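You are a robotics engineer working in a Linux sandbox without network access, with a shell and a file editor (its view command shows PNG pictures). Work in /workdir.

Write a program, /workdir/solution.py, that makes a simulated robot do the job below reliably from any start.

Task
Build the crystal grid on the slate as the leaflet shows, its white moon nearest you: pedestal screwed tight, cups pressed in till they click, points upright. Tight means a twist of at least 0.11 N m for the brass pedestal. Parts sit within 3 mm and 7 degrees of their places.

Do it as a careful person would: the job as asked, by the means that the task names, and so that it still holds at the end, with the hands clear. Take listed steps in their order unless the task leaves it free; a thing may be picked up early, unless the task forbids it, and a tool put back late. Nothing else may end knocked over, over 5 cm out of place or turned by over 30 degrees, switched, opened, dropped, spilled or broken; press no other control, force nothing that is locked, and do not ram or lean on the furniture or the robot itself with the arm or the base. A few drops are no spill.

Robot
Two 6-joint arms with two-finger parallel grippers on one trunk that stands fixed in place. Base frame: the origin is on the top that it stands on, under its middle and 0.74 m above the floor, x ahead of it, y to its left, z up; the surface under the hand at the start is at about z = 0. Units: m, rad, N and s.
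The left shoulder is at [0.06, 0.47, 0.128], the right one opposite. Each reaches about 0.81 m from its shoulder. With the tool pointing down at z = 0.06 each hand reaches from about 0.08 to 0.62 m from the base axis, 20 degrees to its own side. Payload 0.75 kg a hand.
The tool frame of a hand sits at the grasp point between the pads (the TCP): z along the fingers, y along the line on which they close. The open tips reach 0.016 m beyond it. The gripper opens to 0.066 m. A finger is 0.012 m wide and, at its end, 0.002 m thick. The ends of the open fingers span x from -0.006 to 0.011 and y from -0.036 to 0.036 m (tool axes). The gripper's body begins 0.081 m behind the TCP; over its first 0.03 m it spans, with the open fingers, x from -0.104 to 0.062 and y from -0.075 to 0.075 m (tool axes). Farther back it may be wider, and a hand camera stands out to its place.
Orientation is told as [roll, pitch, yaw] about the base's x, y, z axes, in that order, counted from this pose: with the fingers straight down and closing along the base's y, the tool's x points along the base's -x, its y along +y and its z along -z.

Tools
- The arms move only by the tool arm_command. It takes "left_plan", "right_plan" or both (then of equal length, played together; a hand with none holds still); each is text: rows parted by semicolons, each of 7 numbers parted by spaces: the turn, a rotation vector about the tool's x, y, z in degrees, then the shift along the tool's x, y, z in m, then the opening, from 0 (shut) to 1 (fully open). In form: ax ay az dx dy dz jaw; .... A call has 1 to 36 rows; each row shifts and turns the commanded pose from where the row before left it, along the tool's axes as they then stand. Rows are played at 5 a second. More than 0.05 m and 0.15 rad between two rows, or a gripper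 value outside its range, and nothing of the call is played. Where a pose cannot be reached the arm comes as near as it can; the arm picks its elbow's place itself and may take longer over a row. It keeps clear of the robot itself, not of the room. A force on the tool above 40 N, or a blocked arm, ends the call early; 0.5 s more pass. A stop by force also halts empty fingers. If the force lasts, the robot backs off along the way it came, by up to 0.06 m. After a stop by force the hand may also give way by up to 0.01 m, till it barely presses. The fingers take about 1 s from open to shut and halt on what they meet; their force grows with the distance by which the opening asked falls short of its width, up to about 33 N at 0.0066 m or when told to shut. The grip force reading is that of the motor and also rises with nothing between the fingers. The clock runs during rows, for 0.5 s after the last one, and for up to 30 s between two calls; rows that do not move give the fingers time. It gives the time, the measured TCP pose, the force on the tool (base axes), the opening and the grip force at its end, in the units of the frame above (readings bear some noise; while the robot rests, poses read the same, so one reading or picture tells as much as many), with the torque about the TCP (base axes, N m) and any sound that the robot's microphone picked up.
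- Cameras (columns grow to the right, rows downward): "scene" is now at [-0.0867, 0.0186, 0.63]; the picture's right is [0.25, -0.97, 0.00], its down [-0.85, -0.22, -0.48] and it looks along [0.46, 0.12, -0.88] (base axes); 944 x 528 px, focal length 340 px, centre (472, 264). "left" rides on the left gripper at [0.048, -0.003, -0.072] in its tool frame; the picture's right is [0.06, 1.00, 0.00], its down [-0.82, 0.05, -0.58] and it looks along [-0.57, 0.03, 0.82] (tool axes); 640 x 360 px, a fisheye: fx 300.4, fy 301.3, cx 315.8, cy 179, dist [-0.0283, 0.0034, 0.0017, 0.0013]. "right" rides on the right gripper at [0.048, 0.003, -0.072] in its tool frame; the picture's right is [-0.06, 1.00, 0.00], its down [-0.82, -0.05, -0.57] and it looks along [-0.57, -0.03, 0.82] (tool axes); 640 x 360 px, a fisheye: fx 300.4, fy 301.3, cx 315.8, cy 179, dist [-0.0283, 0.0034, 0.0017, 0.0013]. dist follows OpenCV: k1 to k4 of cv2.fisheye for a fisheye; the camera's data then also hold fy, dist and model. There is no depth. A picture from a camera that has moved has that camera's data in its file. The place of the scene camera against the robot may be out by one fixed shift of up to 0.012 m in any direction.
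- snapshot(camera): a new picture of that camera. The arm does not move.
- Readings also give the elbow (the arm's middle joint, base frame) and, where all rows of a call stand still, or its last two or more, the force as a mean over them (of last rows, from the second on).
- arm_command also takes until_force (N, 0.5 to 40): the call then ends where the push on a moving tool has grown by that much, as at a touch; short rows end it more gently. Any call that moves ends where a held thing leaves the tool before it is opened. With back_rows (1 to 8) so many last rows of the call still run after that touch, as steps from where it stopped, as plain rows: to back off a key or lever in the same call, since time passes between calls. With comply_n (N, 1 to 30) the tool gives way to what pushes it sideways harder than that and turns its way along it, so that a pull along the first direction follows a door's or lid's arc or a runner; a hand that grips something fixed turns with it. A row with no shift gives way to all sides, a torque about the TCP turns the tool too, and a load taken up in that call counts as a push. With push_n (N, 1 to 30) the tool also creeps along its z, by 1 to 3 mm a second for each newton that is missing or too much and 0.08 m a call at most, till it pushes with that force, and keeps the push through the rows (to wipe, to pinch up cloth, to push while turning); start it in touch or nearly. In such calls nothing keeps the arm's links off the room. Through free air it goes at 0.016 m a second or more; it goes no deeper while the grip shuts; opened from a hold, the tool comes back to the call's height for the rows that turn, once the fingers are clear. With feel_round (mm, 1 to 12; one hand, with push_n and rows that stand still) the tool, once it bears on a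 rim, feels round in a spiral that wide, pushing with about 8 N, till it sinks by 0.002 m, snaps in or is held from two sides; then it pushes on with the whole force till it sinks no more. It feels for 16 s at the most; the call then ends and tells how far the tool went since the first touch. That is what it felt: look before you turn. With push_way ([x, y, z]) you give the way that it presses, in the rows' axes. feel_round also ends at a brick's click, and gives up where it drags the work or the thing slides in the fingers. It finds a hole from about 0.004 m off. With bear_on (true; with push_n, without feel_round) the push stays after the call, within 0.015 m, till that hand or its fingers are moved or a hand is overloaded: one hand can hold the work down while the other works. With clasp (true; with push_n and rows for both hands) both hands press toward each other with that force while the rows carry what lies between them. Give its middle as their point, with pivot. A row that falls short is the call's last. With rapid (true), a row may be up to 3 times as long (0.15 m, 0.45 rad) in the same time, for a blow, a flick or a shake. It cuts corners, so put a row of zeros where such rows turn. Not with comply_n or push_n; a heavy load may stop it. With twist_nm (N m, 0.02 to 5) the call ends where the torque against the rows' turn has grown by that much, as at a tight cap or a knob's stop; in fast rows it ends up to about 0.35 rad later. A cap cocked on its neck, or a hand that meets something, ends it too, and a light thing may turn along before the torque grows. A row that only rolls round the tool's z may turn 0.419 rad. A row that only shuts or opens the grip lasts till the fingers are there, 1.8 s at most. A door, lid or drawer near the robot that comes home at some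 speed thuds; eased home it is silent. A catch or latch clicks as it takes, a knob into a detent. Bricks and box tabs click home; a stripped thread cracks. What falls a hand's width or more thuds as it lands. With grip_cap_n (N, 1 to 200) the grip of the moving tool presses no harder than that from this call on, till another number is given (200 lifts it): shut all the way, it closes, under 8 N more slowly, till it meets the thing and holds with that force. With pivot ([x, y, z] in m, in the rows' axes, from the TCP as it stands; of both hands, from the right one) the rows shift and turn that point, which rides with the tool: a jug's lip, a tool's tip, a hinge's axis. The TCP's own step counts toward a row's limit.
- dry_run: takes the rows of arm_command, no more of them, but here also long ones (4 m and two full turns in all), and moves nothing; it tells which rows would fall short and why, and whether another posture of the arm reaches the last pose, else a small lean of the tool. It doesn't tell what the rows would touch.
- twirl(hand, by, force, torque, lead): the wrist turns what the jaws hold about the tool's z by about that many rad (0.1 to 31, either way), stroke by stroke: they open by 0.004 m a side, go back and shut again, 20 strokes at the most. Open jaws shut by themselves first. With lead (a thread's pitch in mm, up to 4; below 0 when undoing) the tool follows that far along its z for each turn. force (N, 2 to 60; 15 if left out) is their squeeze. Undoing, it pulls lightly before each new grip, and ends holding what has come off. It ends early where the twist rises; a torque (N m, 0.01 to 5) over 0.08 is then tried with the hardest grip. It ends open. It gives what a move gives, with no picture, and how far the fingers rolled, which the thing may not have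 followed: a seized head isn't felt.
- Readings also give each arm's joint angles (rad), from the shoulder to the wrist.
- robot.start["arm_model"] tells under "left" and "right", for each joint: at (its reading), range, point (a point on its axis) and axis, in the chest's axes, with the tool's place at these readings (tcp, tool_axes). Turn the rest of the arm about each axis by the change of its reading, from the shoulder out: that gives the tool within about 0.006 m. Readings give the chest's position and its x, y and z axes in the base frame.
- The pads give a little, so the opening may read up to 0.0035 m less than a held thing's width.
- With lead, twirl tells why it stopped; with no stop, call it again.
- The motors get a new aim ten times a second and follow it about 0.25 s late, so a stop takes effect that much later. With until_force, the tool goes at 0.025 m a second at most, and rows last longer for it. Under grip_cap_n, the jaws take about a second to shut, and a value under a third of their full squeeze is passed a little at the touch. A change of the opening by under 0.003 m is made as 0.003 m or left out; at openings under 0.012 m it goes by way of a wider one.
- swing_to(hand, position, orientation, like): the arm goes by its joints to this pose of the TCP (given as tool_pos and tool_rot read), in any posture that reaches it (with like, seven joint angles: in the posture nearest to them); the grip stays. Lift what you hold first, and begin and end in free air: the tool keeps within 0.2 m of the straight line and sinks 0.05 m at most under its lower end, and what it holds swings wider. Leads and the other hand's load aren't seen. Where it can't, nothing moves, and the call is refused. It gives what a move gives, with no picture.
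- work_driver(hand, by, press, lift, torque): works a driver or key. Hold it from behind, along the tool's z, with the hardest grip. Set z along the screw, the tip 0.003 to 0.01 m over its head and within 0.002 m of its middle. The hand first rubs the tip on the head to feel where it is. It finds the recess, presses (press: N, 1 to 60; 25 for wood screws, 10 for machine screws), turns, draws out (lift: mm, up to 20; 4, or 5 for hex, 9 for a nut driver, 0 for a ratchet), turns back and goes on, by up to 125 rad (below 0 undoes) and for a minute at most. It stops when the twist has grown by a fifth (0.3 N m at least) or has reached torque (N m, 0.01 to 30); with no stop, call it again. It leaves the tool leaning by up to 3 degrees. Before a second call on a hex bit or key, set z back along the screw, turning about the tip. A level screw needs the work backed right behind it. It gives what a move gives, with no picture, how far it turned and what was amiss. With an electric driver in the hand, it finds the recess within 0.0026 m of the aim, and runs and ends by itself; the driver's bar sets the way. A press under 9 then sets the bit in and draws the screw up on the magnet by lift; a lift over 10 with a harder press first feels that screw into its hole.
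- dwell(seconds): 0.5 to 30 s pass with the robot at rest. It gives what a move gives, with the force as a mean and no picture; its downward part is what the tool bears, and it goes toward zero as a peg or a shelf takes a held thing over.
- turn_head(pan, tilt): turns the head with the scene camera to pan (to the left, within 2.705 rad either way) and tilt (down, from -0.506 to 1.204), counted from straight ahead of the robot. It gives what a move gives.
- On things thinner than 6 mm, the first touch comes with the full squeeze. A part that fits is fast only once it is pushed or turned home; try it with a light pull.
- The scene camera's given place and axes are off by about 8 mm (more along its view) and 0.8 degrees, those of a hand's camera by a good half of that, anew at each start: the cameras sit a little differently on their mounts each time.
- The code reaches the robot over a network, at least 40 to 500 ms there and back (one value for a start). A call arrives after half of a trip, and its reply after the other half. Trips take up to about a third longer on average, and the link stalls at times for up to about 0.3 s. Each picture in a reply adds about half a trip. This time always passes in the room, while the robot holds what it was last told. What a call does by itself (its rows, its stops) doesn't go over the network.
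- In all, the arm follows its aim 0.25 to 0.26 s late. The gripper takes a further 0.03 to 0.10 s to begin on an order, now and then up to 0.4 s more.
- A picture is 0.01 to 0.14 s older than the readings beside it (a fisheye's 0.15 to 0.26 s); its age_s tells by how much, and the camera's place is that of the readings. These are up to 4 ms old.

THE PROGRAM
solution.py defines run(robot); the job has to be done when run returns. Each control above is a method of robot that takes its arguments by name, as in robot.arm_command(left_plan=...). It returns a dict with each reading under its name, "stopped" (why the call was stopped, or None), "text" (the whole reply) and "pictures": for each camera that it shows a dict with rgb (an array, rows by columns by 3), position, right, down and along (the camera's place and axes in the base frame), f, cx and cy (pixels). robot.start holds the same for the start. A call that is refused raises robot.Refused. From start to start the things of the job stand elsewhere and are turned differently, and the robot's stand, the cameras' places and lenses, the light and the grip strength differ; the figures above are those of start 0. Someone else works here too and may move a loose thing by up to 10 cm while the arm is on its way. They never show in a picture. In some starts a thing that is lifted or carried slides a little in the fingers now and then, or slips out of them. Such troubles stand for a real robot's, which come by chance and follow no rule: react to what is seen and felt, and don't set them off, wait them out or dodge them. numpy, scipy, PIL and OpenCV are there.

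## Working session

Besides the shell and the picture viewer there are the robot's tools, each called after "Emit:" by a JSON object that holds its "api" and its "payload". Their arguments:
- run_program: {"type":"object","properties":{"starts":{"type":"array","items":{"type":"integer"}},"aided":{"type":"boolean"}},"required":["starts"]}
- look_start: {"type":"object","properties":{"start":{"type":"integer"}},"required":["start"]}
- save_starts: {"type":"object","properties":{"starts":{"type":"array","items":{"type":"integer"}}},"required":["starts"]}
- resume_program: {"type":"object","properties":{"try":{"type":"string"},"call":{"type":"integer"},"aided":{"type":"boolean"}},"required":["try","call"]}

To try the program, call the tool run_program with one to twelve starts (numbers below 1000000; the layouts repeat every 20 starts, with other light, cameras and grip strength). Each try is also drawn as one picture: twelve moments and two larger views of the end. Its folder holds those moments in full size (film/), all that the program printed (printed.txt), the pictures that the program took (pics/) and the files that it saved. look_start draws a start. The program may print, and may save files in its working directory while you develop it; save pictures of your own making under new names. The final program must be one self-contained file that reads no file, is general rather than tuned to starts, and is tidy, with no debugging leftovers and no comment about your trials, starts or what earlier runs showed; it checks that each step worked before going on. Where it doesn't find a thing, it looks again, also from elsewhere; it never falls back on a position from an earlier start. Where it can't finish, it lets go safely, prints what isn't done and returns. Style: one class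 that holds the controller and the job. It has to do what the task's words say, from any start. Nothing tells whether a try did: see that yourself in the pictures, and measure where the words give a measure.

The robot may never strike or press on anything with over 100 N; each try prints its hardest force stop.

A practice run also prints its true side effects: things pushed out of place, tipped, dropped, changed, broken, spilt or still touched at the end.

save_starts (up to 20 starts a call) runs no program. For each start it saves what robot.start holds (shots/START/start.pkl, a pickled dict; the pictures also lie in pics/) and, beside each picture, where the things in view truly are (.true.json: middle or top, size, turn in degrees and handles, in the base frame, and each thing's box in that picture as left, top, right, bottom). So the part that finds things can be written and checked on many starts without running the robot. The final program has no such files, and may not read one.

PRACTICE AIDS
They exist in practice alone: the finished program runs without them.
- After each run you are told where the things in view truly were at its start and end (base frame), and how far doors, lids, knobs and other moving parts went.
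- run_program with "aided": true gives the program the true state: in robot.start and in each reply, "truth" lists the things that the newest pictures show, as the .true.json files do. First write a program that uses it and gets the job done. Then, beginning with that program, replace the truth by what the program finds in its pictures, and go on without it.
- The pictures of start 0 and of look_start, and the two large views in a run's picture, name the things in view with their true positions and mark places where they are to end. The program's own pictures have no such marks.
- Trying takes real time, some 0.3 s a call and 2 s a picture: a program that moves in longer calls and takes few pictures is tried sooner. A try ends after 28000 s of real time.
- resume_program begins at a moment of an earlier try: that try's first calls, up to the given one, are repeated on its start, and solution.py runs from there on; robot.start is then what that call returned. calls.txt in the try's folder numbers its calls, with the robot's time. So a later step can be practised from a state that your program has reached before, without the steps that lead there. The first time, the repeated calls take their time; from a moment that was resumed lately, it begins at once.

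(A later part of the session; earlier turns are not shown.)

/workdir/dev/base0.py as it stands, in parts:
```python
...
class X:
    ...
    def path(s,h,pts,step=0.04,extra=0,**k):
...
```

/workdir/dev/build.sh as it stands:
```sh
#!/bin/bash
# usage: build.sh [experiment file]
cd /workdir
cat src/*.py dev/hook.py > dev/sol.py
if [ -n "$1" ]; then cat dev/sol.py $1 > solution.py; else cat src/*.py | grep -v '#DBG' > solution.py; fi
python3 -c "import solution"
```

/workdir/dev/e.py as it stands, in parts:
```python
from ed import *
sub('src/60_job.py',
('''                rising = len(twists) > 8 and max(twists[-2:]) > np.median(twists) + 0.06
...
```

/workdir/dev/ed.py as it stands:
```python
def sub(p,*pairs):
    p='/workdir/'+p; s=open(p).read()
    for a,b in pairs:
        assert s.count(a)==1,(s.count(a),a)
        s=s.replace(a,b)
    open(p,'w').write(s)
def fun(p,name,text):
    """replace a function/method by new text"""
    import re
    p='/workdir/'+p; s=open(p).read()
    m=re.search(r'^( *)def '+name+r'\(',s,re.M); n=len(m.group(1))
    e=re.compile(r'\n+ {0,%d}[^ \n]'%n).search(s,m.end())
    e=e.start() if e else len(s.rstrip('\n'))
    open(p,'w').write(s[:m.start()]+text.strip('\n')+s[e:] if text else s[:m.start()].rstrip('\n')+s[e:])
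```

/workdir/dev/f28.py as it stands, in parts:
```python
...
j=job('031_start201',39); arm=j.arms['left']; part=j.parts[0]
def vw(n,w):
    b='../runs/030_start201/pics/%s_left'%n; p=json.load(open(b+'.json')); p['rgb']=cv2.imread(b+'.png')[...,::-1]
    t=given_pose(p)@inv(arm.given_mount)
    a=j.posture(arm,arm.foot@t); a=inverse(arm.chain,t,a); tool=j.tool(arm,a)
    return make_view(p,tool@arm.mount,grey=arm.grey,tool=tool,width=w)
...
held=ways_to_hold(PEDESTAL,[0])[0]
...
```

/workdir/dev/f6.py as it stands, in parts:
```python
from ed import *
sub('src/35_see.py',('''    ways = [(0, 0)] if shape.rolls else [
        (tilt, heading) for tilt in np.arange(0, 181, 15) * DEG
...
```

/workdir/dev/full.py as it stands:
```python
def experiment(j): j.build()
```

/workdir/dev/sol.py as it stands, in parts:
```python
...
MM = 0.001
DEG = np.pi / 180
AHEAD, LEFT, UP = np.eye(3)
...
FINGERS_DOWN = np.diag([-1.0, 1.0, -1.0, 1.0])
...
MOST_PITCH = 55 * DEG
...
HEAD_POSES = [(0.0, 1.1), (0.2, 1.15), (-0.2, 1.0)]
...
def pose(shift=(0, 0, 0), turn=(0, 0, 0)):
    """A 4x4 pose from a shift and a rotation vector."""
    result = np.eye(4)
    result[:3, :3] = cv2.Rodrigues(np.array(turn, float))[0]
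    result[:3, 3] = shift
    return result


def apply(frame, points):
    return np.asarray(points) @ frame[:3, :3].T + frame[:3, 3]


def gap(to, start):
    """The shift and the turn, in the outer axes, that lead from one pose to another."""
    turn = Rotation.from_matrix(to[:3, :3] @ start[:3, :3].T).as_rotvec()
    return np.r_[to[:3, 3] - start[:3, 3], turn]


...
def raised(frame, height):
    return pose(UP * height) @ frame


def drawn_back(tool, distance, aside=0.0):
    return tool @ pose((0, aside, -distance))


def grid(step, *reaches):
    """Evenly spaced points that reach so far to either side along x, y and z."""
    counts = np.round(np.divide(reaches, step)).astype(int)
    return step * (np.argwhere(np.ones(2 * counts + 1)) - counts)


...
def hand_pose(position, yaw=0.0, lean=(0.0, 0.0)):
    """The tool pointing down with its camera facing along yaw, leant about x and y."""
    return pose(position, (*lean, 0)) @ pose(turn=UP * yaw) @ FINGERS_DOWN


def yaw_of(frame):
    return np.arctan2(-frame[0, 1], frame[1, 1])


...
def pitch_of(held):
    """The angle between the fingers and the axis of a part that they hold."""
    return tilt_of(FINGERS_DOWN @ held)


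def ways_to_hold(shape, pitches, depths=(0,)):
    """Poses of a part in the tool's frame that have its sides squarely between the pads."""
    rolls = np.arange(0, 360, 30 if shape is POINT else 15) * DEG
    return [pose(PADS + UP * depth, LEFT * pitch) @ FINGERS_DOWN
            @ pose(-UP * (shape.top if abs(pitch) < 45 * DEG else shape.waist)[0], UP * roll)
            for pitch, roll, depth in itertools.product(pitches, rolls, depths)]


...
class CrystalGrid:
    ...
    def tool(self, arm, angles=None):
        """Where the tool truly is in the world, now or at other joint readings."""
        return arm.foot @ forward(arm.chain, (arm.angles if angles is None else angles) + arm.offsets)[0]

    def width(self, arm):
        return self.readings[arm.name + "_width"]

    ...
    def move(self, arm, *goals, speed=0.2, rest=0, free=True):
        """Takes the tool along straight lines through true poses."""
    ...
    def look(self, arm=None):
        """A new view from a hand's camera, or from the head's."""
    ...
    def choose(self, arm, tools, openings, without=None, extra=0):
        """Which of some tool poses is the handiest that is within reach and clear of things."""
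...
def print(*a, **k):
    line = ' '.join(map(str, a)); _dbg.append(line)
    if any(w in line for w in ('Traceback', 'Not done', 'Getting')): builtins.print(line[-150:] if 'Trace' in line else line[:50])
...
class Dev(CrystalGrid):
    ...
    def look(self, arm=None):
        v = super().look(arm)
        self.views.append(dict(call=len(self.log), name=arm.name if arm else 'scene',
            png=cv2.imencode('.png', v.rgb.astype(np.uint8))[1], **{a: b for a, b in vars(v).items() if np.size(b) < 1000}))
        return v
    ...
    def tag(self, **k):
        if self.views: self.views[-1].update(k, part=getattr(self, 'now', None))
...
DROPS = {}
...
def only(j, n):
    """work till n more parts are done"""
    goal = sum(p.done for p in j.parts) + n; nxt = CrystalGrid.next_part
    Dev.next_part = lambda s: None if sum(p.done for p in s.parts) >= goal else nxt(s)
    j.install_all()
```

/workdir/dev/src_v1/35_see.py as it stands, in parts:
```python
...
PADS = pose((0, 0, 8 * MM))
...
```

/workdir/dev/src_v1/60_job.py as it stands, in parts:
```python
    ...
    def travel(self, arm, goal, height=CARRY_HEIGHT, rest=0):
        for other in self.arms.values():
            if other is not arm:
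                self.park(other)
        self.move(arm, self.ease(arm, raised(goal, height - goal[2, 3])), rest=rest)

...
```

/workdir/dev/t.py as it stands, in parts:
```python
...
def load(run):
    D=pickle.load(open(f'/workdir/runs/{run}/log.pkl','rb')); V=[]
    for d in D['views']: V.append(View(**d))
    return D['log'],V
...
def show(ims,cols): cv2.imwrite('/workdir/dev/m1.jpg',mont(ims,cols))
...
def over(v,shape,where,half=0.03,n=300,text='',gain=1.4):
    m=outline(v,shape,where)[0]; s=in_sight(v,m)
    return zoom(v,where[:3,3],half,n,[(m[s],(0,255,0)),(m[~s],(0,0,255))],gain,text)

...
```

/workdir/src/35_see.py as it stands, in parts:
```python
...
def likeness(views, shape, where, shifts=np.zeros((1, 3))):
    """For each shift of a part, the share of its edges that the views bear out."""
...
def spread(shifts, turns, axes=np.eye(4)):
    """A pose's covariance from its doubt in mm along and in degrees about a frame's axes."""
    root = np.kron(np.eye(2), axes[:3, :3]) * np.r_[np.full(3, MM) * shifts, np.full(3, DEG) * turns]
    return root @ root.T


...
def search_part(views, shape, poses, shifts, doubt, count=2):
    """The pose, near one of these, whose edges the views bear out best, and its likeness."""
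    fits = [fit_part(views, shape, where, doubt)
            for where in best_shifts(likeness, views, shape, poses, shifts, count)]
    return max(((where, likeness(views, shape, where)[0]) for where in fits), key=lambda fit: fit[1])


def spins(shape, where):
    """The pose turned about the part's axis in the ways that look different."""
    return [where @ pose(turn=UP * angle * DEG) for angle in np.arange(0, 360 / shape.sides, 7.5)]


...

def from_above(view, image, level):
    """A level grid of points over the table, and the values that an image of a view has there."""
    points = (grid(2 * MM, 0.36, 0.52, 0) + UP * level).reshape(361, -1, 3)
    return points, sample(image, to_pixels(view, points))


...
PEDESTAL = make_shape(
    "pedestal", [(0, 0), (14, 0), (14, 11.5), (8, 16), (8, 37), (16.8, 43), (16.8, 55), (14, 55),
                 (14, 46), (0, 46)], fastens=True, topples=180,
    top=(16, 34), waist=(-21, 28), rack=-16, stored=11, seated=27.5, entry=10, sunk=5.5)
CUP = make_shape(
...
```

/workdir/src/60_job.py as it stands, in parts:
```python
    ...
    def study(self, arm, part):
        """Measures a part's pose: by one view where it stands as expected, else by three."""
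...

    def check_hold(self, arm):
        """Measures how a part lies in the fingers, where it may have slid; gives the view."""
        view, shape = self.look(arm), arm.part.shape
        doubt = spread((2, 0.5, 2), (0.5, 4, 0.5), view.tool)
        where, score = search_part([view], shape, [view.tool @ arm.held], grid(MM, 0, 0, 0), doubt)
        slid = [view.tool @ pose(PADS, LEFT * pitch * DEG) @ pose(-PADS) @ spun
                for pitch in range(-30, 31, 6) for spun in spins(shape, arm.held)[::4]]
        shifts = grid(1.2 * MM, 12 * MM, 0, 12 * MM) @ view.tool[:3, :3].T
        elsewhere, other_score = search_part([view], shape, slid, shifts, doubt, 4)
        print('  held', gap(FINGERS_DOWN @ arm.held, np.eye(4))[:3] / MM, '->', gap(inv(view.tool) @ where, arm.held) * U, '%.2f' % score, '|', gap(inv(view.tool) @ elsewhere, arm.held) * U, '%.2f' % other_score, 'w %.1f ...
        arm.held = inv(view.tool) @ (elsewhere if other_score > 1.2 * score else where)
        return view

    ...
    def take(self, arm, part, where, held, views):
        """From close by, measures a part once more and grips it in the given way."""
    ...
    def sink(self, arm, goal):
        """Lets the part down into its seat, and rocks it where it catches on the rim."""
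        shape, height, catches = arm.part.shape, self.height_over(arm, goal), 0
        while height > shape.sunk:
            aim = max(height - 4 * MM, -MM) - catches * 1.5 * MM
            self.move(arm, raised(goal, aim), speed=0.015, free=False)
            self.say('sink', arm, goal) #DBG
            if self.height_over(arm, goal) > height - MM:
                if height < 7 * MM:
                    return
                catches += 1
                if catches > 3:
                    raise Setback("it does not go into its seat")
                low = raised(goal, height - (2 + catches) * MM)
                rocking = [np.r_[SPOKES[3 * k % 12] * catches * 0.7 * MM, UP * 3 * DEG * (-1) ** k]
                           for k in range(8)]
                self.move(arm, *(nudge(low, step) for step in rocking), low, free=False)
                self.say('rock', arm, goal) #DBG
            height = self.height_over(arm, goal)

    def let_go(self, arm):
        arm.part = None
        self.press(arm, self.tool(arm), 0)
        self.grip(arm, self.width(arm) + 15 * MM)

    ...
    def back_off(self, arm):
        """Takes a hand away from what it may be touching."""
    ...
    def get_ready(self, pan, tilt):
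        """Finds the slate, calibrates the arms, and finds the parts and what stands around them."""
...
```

View /workdir/dev/m1.jpg

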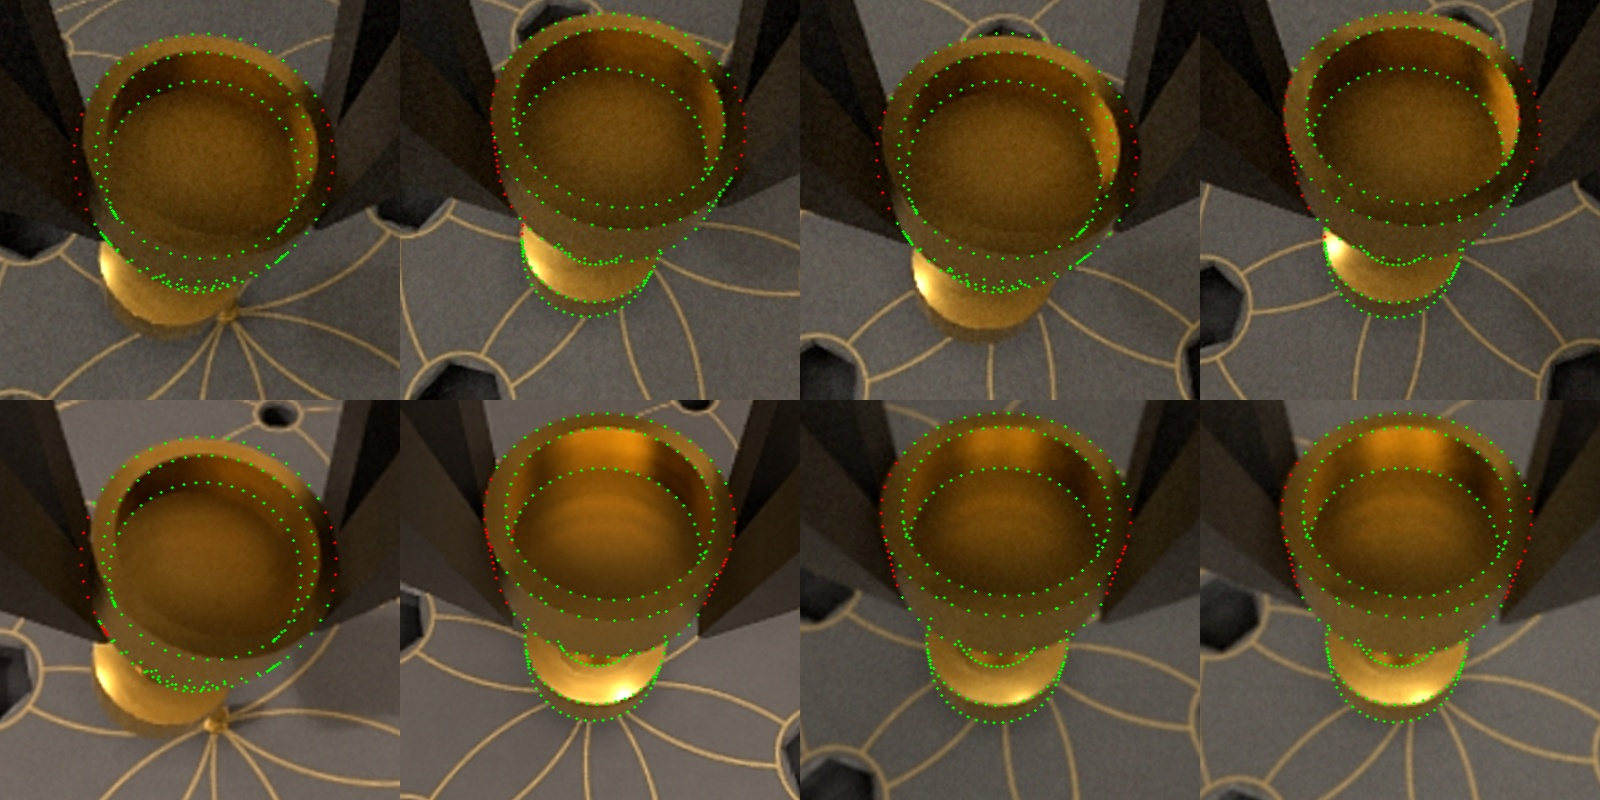

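```bash
cd /workdir && python3 - <<'E'
import sys; sys.path.insert(0,'dev')
from ed import *
fun('src/60_job.py','check_hold','''    def check_hold(self, arm):
        """Measures how a part lies in the fingers, where it may have slid; gives the view."""
        view = self.look(arm)
        self.tag(what='held', held=arm.held); h0 = arm.held #DBG
        arm.held = inv(view.tool) @ search_held_part(view, arm.part.shape, arm.held)
        print('  held', gap(FINGERS_DOWN @ h0, np.eye(4))[:3] / MM, '->', gap(arm.held, h0) * U, '%.2f' % likeness([view], arm.part.shape, view.tool @ arm.held)[0], 'w %.1f' % (view.width * 1e3), '| SLID' if norm(gap(arm.held, h0) * U) > 4 else ''); self.tag(where=view.tool @ arm.held) #DBG
        return view
''')
sub('src/35_see.py',('''def from_above(view''','''def search_held_part(view, shape, held):
    """The pose of a part that was gripped in a given way, but may have slid between the pads."""
    axes, doubt = view.tool[:3, :3].T, spread((2, 0.5, 2), (0.5, 4, 0.5), view.tool)
    where, score = search_part([view], shape, [view.tool @ held], grid(MM, 0, 0, 0), doubt)
    slid = [view.tool @ pose(PADS, LEFT * pitch * DEG) @ pose(-PADS) @ spun
            for pitch in range(-30, 31, 6) for spun in spins(shape, held)[::4]]
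    shifts = grid(1.2 * MM, 12 * MM, 0, 12 * MM) @ axes
    elsewhere, other_score = search_part([view], shape, slid, shifts, doubt, 4)
    if other_score > 1.2 * score:
        where = elsewhere
    if shape is PEDESTAL and pitch_of(held) < MOST_PITCH:
        # Held by its low bowl, it can also swing toward one of the fingers.
        rim = apply(where, UP * shape.height / 2)
        swung = [pose(rim, turn) @ pose(-rim) @ where for turn in grid(3 * DEG, 18 * DEG, 24 * DEG, 0) @ axes]
        shifts = grid(MM, MM, 3 * MM, MM) @ axes
        where, _ = search_part([view], shape, swung, shifts, spread(2, (4, 4, 0.5), view.tool), 6)
    return where


def from_above(view'''))
E
dev/build.sh dev/full.py; cd dev; cat > f30.py <<'E'
exec(open('f28.py').read().split("V=[j.tinted")[0])
import glob,os,time
from multiprocessing import Pool
def one(r):
    if r=='u':
        W_=[vw(k,0.0315) for k in ('067','088')]
        for v in W_: v.held=ways_to_hold(PEDESTAL,[6*DEG])[0]; v.call=0
    else: W_=[v for v in load(r)[1] if getattr(v,'what',0)=='held' and 'pedestal' in v.part and pitch_of(v.held)<MOST_PITCH]
    out=[]
    for v in W_:
        t=time.time(); w=search_held_part(v,PEDESTAL,v.held); h=inv(v.tool)@w; s=likeness([v],PEDESTAL,w)[0]
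        out.append((s,'%s %d planned %.0f score %.2f'%(r,v.call,np.arcsin(v.held[0,2])/DEG,s),np.arcsin(h[:2,2])/DEG,(apply(h,16*MM*UP)-PADS)*1e3,'%.1fs'%(time.time()-t),over(v,PEDESTAL,w,0.035,400)))
    return out
R=sum(Pool(2).map(one,['u']+[d[8:] for d in sorted(glob.glob('../runs/02[4-9]_*')+glob.glob('../runs/031_*')) if os.path.exists(d+'/log.pkl')]),[])
R.sort(key=lambda r:-norm(r[2]))
for r in R[:16]: print(*r[1:5])
print(len(R),min(r[0] for r in R)); show([r[5] for r in R[:8]],4)
E
python3 f30.py
```

```text
024_start14 85 planned 0 score 0.63 [  2.8 -13.4] [ 1.4  1.3 -0.7] 2.1s
024_start10 84 planned 0 score 0.58 [  2.8 -13.2] [ 1.5  1.3 -0.4] 1.7s
024_start10 119 planned 12 score 0.55 [ 1.7 -9.5] [ 1.8  1.  -1.5] 2.1s
024_start10 102 planned 13 score 0.58 [ 1.7 -9.5] [ 1.8  0.9 -1.5] 1.8s
024_start10 133 planned 12 score 0.60 [ 0.9 -7.2] [ 2.   0.6 -2.3] 1.9s
024_start6 112 planned 7 score 0.66 [ 7.2 -0.7] [0.1 0.3 0.2] 1.8s
u 0 planned -6 score 0.46 [ 3.6 -5.4] [ 2.6  0.3 -4.9] 2.1s
u 0 planned -6 score 0.45 [ 3.7 -5.2] [ 2.9  0.3 -5.2] 2.0s
028_start103 48 planned 0 score 0.67 [ 0.3 -2.5] [-0.9  0.5 -4.2] 2.4s
026_start16 86 planned 0 score 0.69 [1.4 0.2] [-0.7  0.2  0.8] 2.0s
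026_start6 65 planned 0 score 0.60 [0.1 1.3] [ 0.7  0.3 -0.5] 1.8s
028_start107 49 planned 0 score 0.66 [0.1 1. ] [ 0.   0.1 -1.1] 2.4s
028_start111 50 planned 0 score 0.67 [0.2 0.9] [-0.4  0.2 -0.7] 2.5s
027_start3 48 planned 0 score 0.57 [0.2 0.9] [-0.7  0.1 -1.1] 2.2s
028_start105 48 planned 0 score 0.68 [-0.   0.9] [ 0.8  0.1 -2.2] 2.5s
031_start201 50 planned 0 score 0.60 [-0.2  0.8] [ 0.3  0.1 -1. ] 2.4s
46 0.45227638066812215
```

View /workdir/dev/m1.jpg

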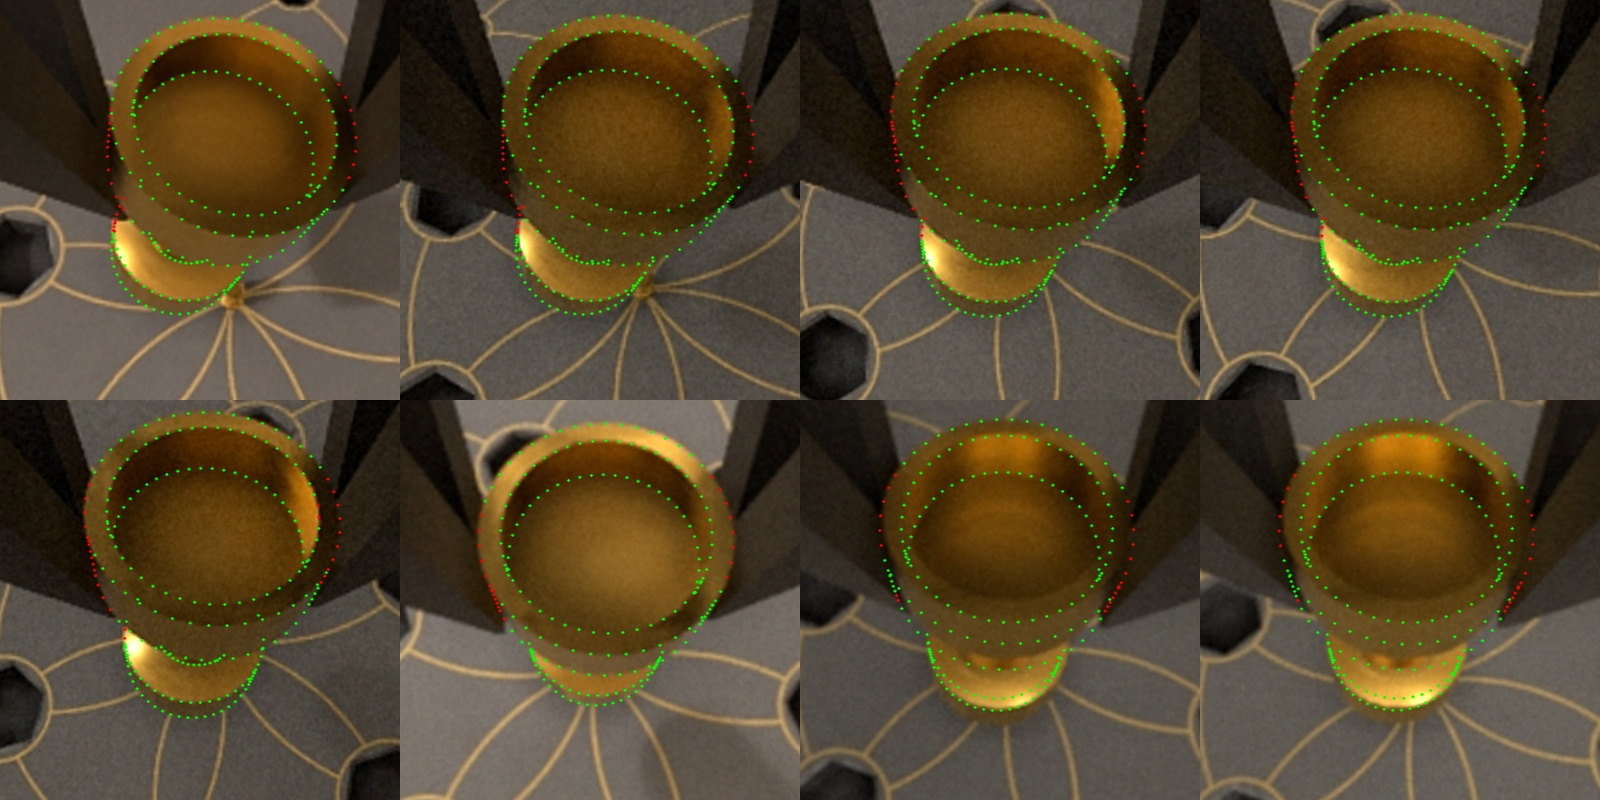

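```bash
cd /workdir && python3 - <<'E'
import sys; sys.path.insert(0,'dev')
from ed import *
sub('src/35_see.py',('''        rim = apply(where, UP * shape.height / 2)
        swung = [pose(rim, turn) @ pose(-rim) @ where for turn in grid(3 * DEG, 18 * DEG, 24 * DEG, 0) @ axes]
        shifts = grid(MM, MM, 3 * MM, MM) @ axes
''','''        rim = apply(where, UP * shape.height / 2)
        swung = [pose(rim, turn) @ pose(-rim) @ where for turn in grid(3 * DEG, 18 * DEG, 21 * DEG, 0) @ axes]
        shifts = grid(1.2 * MM, 2.4 * MM, 2.4 * MM, 3.6 * MM) @ axes
'''))
E
dev/build.sh dev/full.py; cd dev; python3 f30.py
```

```text
024_start14 85 planned 0 score 0.63 [  2.8 -13.4] [ 1.4  1.3 -0.7] 3.4s
024_start10 84 planned 0 score 0.57 [  2.8 -12.6] [ 1.5  1.2 -0.4] 3.1s
024_start10 119 planned 12 score 0.55 [ 1.7 -9.5] [ 1.8  1.  -1.5] 2.8s
024_start10 102 planned 13 score 0.58 [ 1.7 -9.5] [ 1.7  0.9 -1.4] 3.3s
024_start10 133 planned 12 score 0.60 [ 0.9 -7.2] [ 2.   0.6 -2.3] 2.8s
024_start6 112 planned 7 score 0.66 [ 7.2 -0.7] [0.1 0.3 0.2] 3.5s
u 0 planned -6 score 0.59 [-2.4 -4.7] [ 1.   0.5 -3.5] 3.4s
u 0 planned -6 score 0.59 [-2.8 -4.4] [ 1.   0.5 -3.4] 2.6s
028_start103 48 planned 0 score 0.67 [ 0.3 -2.5] [-0.9  0.5 -4.2] 3.2s
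026_start16 86 planned 0 score 0.69 [1.3 0.3] [-0.7  0.2  0.7] 3.5s
026_start6 65 planned 0 score 0.60 [0.1 1.3] [ 0.7  0.3 -0.5] 3.8s
028_start107 49 planned 0 score 0.66 [0.1 1. ] [ 0.   0.1 -1.1] 3.9s
028_start111 50 planned 0 score 0.67 [0.2 0.9] [-0.4  0.2 -0.7] 3.8s
027_start3 48 planned 0 score 0.57 [0.2 0.9] [-0.7  0.1 -1.1] 3.9s
028_start105 48 planned 0 score 0.68 [-0.   0.9] [ 0.8  0.1 -2.2] 2.9s
031_start201 50 planned 0 score 0.60 [-0.2  0.8] [ 0.3  0.1 -1. ] 3.6s
46 0.511357192963425
```

```bash
cd /workdir && python3 - <<'E'
import sys; sys.path.insert(0,'dev')
from ed import *
sub('src/60_job.py',('''                if height < 7 * MM:
                    return
''','''                # A hole keeps a part that has come this far; the pedestal could topple off its stud.
                if height < 7 * MM and shape is not PEDESTAL:
                    return
'''))
E
cat > dev/x5.py <<'E'
def experiment(j):
    j.get_ready(*HEAD_POSES[0]); arm=j.arms['left']; part=j.parts[0]; j.now=part.name
    for pitch in (0,-12):
      for top in (13,16,19,22):
        part.strayed=False
        views=j.study(arm,part); PEDESTAL.top[0]=top*MM
        ways=ways_to_hold(PEDESTAL,[pitch*DEG]); tools=[part.where@inv(h) for h in ways]
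        b=j.choose(arm,tools,0.052,part); arm.opening=0.052; home=part.where.copy()
        j.travel(arm,drawn_back(tools[b],25*MM)); j.take(arm,part,part.where,ways[b],views)
        j.move(arm,raised(j.tool(arm),20*MM),speed=0.05,free=False)
        up=hand_pose((0,0.12,0.16),-1.0); j.travel(arm,up); out=[]
        def m():
            j.check_hold(arm); out.append('%s w%.1f'%(np.arcsin(arm.held[:2,2])/DEG,j.width(arm)*1e3))
        m()
        for s in (1,-1):
            j.move(arm,up@pose(turn=AHEAD*s*50*DEG),rest=5); j.move(arm,up,rest=2); m()
        print('RES pitch',pitch,'top',top,'at',(apply(arm.held,16*MM*UP)-PADS)*1e3,*out)
        goal=home@pose(turn=UP*yaw_of(inv(home)@j.tool(arm)@arm.held))@inv(arm.held)
        j.travel(arm,raised(goal,0.02)); j.move(arm,goal,speed=0.02,free=False); j.let_go(arm); part.where=home; j.back_off(arm)
E
dev/build.sh dev/x5.py
```

```text
(no output)
```

Emit:
{"api": "run_program", "payload": {"starts": [201,10], "aided": true}}

```text
start 201: the program ran to its end; ended at 96 s after 43 calls; force stops 0; side effects: none; picture: runs/032_start201/film.png
truly, at the start (base frame, m): amethyst ball middle [0.323, -0.23, 0.036], turned 90.0 degrees; red stone ball middle [0.176, -0.265, 0.03], turned 90.0 degrees; milky quartz point middle [0.118, 0.34, 0.039], turned 98.0 degrees; orange stone ball middle [0.176, 0.265, 0.03], turned 90.0 degrees; pink calcite point middle [0.183, 0.34, 0.039], turned 115.0 degrees; yellow stone ball middle [0.108, -0.265, 0.03], turned 90.0 degrees; milky quartz point middle [0.248, 0.34, 0.039], turned 132.0 degrees; green stone ball middle [0.108, 0.265, 0.03], turned 90.0 degrees; pink calcite point middle [0.118, -0.34, 0.039], turned 149.0 degrees; teal stone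 ball middle [0.244, -0.265, 0.03], turned 90.0 degrees; milky quartz point middle [0.183, -0.34, 0.039], turned 166.0 degrees; blue stone ball middle [0.244, 0.265, 0.03], turned 90.0 degrees; pink calcite point middle [0.248, -0.34, 0.039], turned -177.0 degrees; brass pedestal middle [0.323, 0.23, 0.037], turned 90.0 degrees; brass cup middle [0.118, 0.195, 0.025], turned 90.0 degrees; brass cup middle [0.178, 0.195, 0.025], turned 90.0 degrees
truly, at the end (base frame, m): amethyst ball middle [0.323, -0.23, 0.036], turned 90.0 degrees; red stone ball middle [0.176, -0.265, 0.03], turned 90.0 degrees; milky quartz point middle [0.118, 0.34, 0.039], turned 98.0 degrees; orange stone ball middle [0.176, 0.265, 0.03], turned 90.0 degrees; pink calcite point middle [0.183, 0.34, 0.039], turned 115.0 degrees; yellow stone ball middle [0.108, -0.265, 0.03], turned 90.0 degrees; milky quartz point middle [0.248, 0.34, 0.039], turned 132.0 degrees; green stone ball middle [0.108, 0.265, 0.03], turned 90.0 degrees; pink calcite point middle [0.118, -0.34, 0.039], turned 149.0 degrees; teal stone ball middle [0.244, -0.265, 0.03], turned 90.0 degrees; milky quartz point middle [0.183, -0.34, 0.039], turned 166.0 degrees; blue stone ball middle [0.244, 0.265, 0.03], turned 90.0 degrees; pink calcite point middle [0.248, -0.34, 0.039], turned -177.0 degrees; brass pedestal middle [0.342, 0.295, 0.037], turned 89.0 degrees; brass cup middle [0.118, 0.195, 0.025], turned 90.0 degrees; brass cup middle [0.178, 0.195, 0.025], turned 90.0 degrees
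~~~~~~^^^^^^^^^^^^^^^^^^^^^^^^^^^^^^^^^^^
  File "solution.py", line 1126, in take
    raise Setback("it has moved")
<run_path>.Setback: it has moved

start 10: the program ran to its end; ended at 448 s after 212 calls; force stops 0; side effects: none; picture: runs/032_start10/film.png
truly, at the start (base frame, m): amethyst ball middle [0.323, -0.23, 0.036], turned 90.0 degrees; red stone ball middle [0.176, -0.265, 0.03], turned 90.0 degrees; milky quartz point middle [0.118, 0.34, 0.039], turned 98.0 degrees; orange stone ball middle [0.176, 0.265, 0.03], turned 90.0 degrees; pink calcite point middle [0.183, 0.34, 0.039], turned 115.0 degrees; yellow stone ball middle [0.108, -0.265, 0.03], turned 90.0 degrees; milky quartz point middle [0.248, 0.34, 0.039], turned 132.0 degrees; green stone ball middle [0.108, 0.265, 0.03], turned 90.0 degrees; pink calcite point middle [0.118, -0.34, 0.039], turned 149.0 degrees; teal stone ball middle [0.244, -0.265, 0.03], turned 90.0 degrees; milky quartz point middle [0.183, -0.34, 0.039], turned 166.0 degrees; blue stone ball middle [0.244, 0.265, 0.03], turned 90.0 degrees; pink calcite point middle [0.248, -0.34, 0.039], turned -177.0 degrees; brass pedestal middle [0.323, 0.23, 0.037], turned 90.0 degrees; brass cup middle [0.118, 0.195, 0.025], turned 90.0 degrees; brass cup middle [0.178, 0.195, 0.025], turned 90.0 degrees
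truly, at the end (base frame, m): amethyst ball middle [0.323, -0.23, 0.036], turned 90.0 degrees; red stone ball middle [0.176, -0.265, 0.03], turned 90.0 degrees; milky quartz point middle [0.118, 0.34, 0.039], turned 98.0 degrees; orange stone ball middle [0.176, 0.265, 0.03], turned 90.0 degrees; pink calcite point middle [0.183, 0.34, 0.039], turned 115.0 degrees; yellow stone ball middle [0.108, -0.265, 0.03], turned 90.0 degrees; milky quartz point middle [0.248, 0.34, 0.039], turned 132.0 degrees; green stone ball middle [0.108, 0.265, 0.03], turned 90.0 degrees; pink calcite point middle [0.118, -0.34, 0.039], turned 149.0 degrees; teal stone ball middle [0.244, -0.265, 0.03], turned 90.0 degrees; milky quartz point middle [0.183, -0.34, 0.039], turned 166.0 degrees; blue stone ball middle [0.244, 0.265, 0.03], turned 90.0 degrees; pink calcite point middle [0.248, -0.34, 0.039], turned -177.0 degrees; brass pedestal middle [0.329, 0.23, 0.037], turned -8.0 degrees; brass cup middle [0.118, 0.195, 0.025], turned 90.0 degrees; brass cup middle [0.178, 0.195, 0.025], turned 90.0 degrees
```

```bash
cd /workdir && grep -hE "RES|Error|Setback" runs/032_*/dbg.txt
```

```text
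RES pitch 0 top 13 at [ 0.4  0.1 -4.8] [-0.2  0.8] w29.6 [-0.3  0.7] w29.6 [-0.2  0.8] w29.6
RES pitch 0 top 16 at [ 0.3  0.1 -0.2] [0.1 0.2] w32.0 [0. 0.] w31.6 [-0.  0.] w31.6
RES pitch 0 top 19 at [0.1 0.1 2. ] [ 0.3 -0.2] w32.8 [ 0.4 -0.2] w32.8 [ 0.1 -0.2] w32.8
RES pitch 0 top 22 at [0.8 0.1 9.9] [0.4 0.8] w32.4 [0.7 0.1] w32.0 [0.2 0.2] w32.0
RES pitch -12 top 13 at [ 1.3 -0.2 -3.7] [11.6  0.9] w32.0 [11.5  0.8] w32.0 [11.1  3.3] w30.8
RES pitch -12 top 16 at [-0.9  0.1 -0.5] [9.2 0.3] w31.6 [9.  0.2] w31.6 [ 8.4 -0. ] w31.6
RES pitch -12 top 19 at [-0.5  0.1  3.4] [11.9  0.3] w32.8 [11.7  0.3] w32.8 [11.8  0.3] w32.8
RES pitch -12 top 22 at [-1.1  0.   6.6] [12.   0.5] w32.8 [11.8  0.5] w32.8 [10.9  0.6] w32.4
    raise Setback("it has moved")
<run_path>.Setback: it has moved
```

```bash
cd /workdir && python3 - <<'E'
import sys; sys.path.insert(0,'dev')
from ed import *
sub('src/35_see.py',("top=(16, 34)","top=(20, 34)"))
E
cat dev/x2.py; cat > dev/x6.py <<'E'
def experiment(j):
    rng=np.random.default_rng()
    if rng.random()<0.5: DROPS['brass pedestal']=[rng.uniform(0.3,0.95)]
    j.get_ready(*HEAD_POSES[0]); only(j,1)
E
dev/build.sh dev/x6.py
```

```text
def experiment(j):
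    rng = np.random.default_rng(int(abs(j.readings['left_tool_pos'][0]) * 1e4) + int(j.readings['pictures']['scene']['rgb'].sum()))
    for p in j.parts:
        if rng.random() < dict(cup=0.45, point=0.3, pedestal=0.4, ball=0.12, amethyst=0.4)[p.shape.name]: DROPS.setdefault(p.name, []).append(rng.uniform(0.1, 0.8))
    j.build()
```

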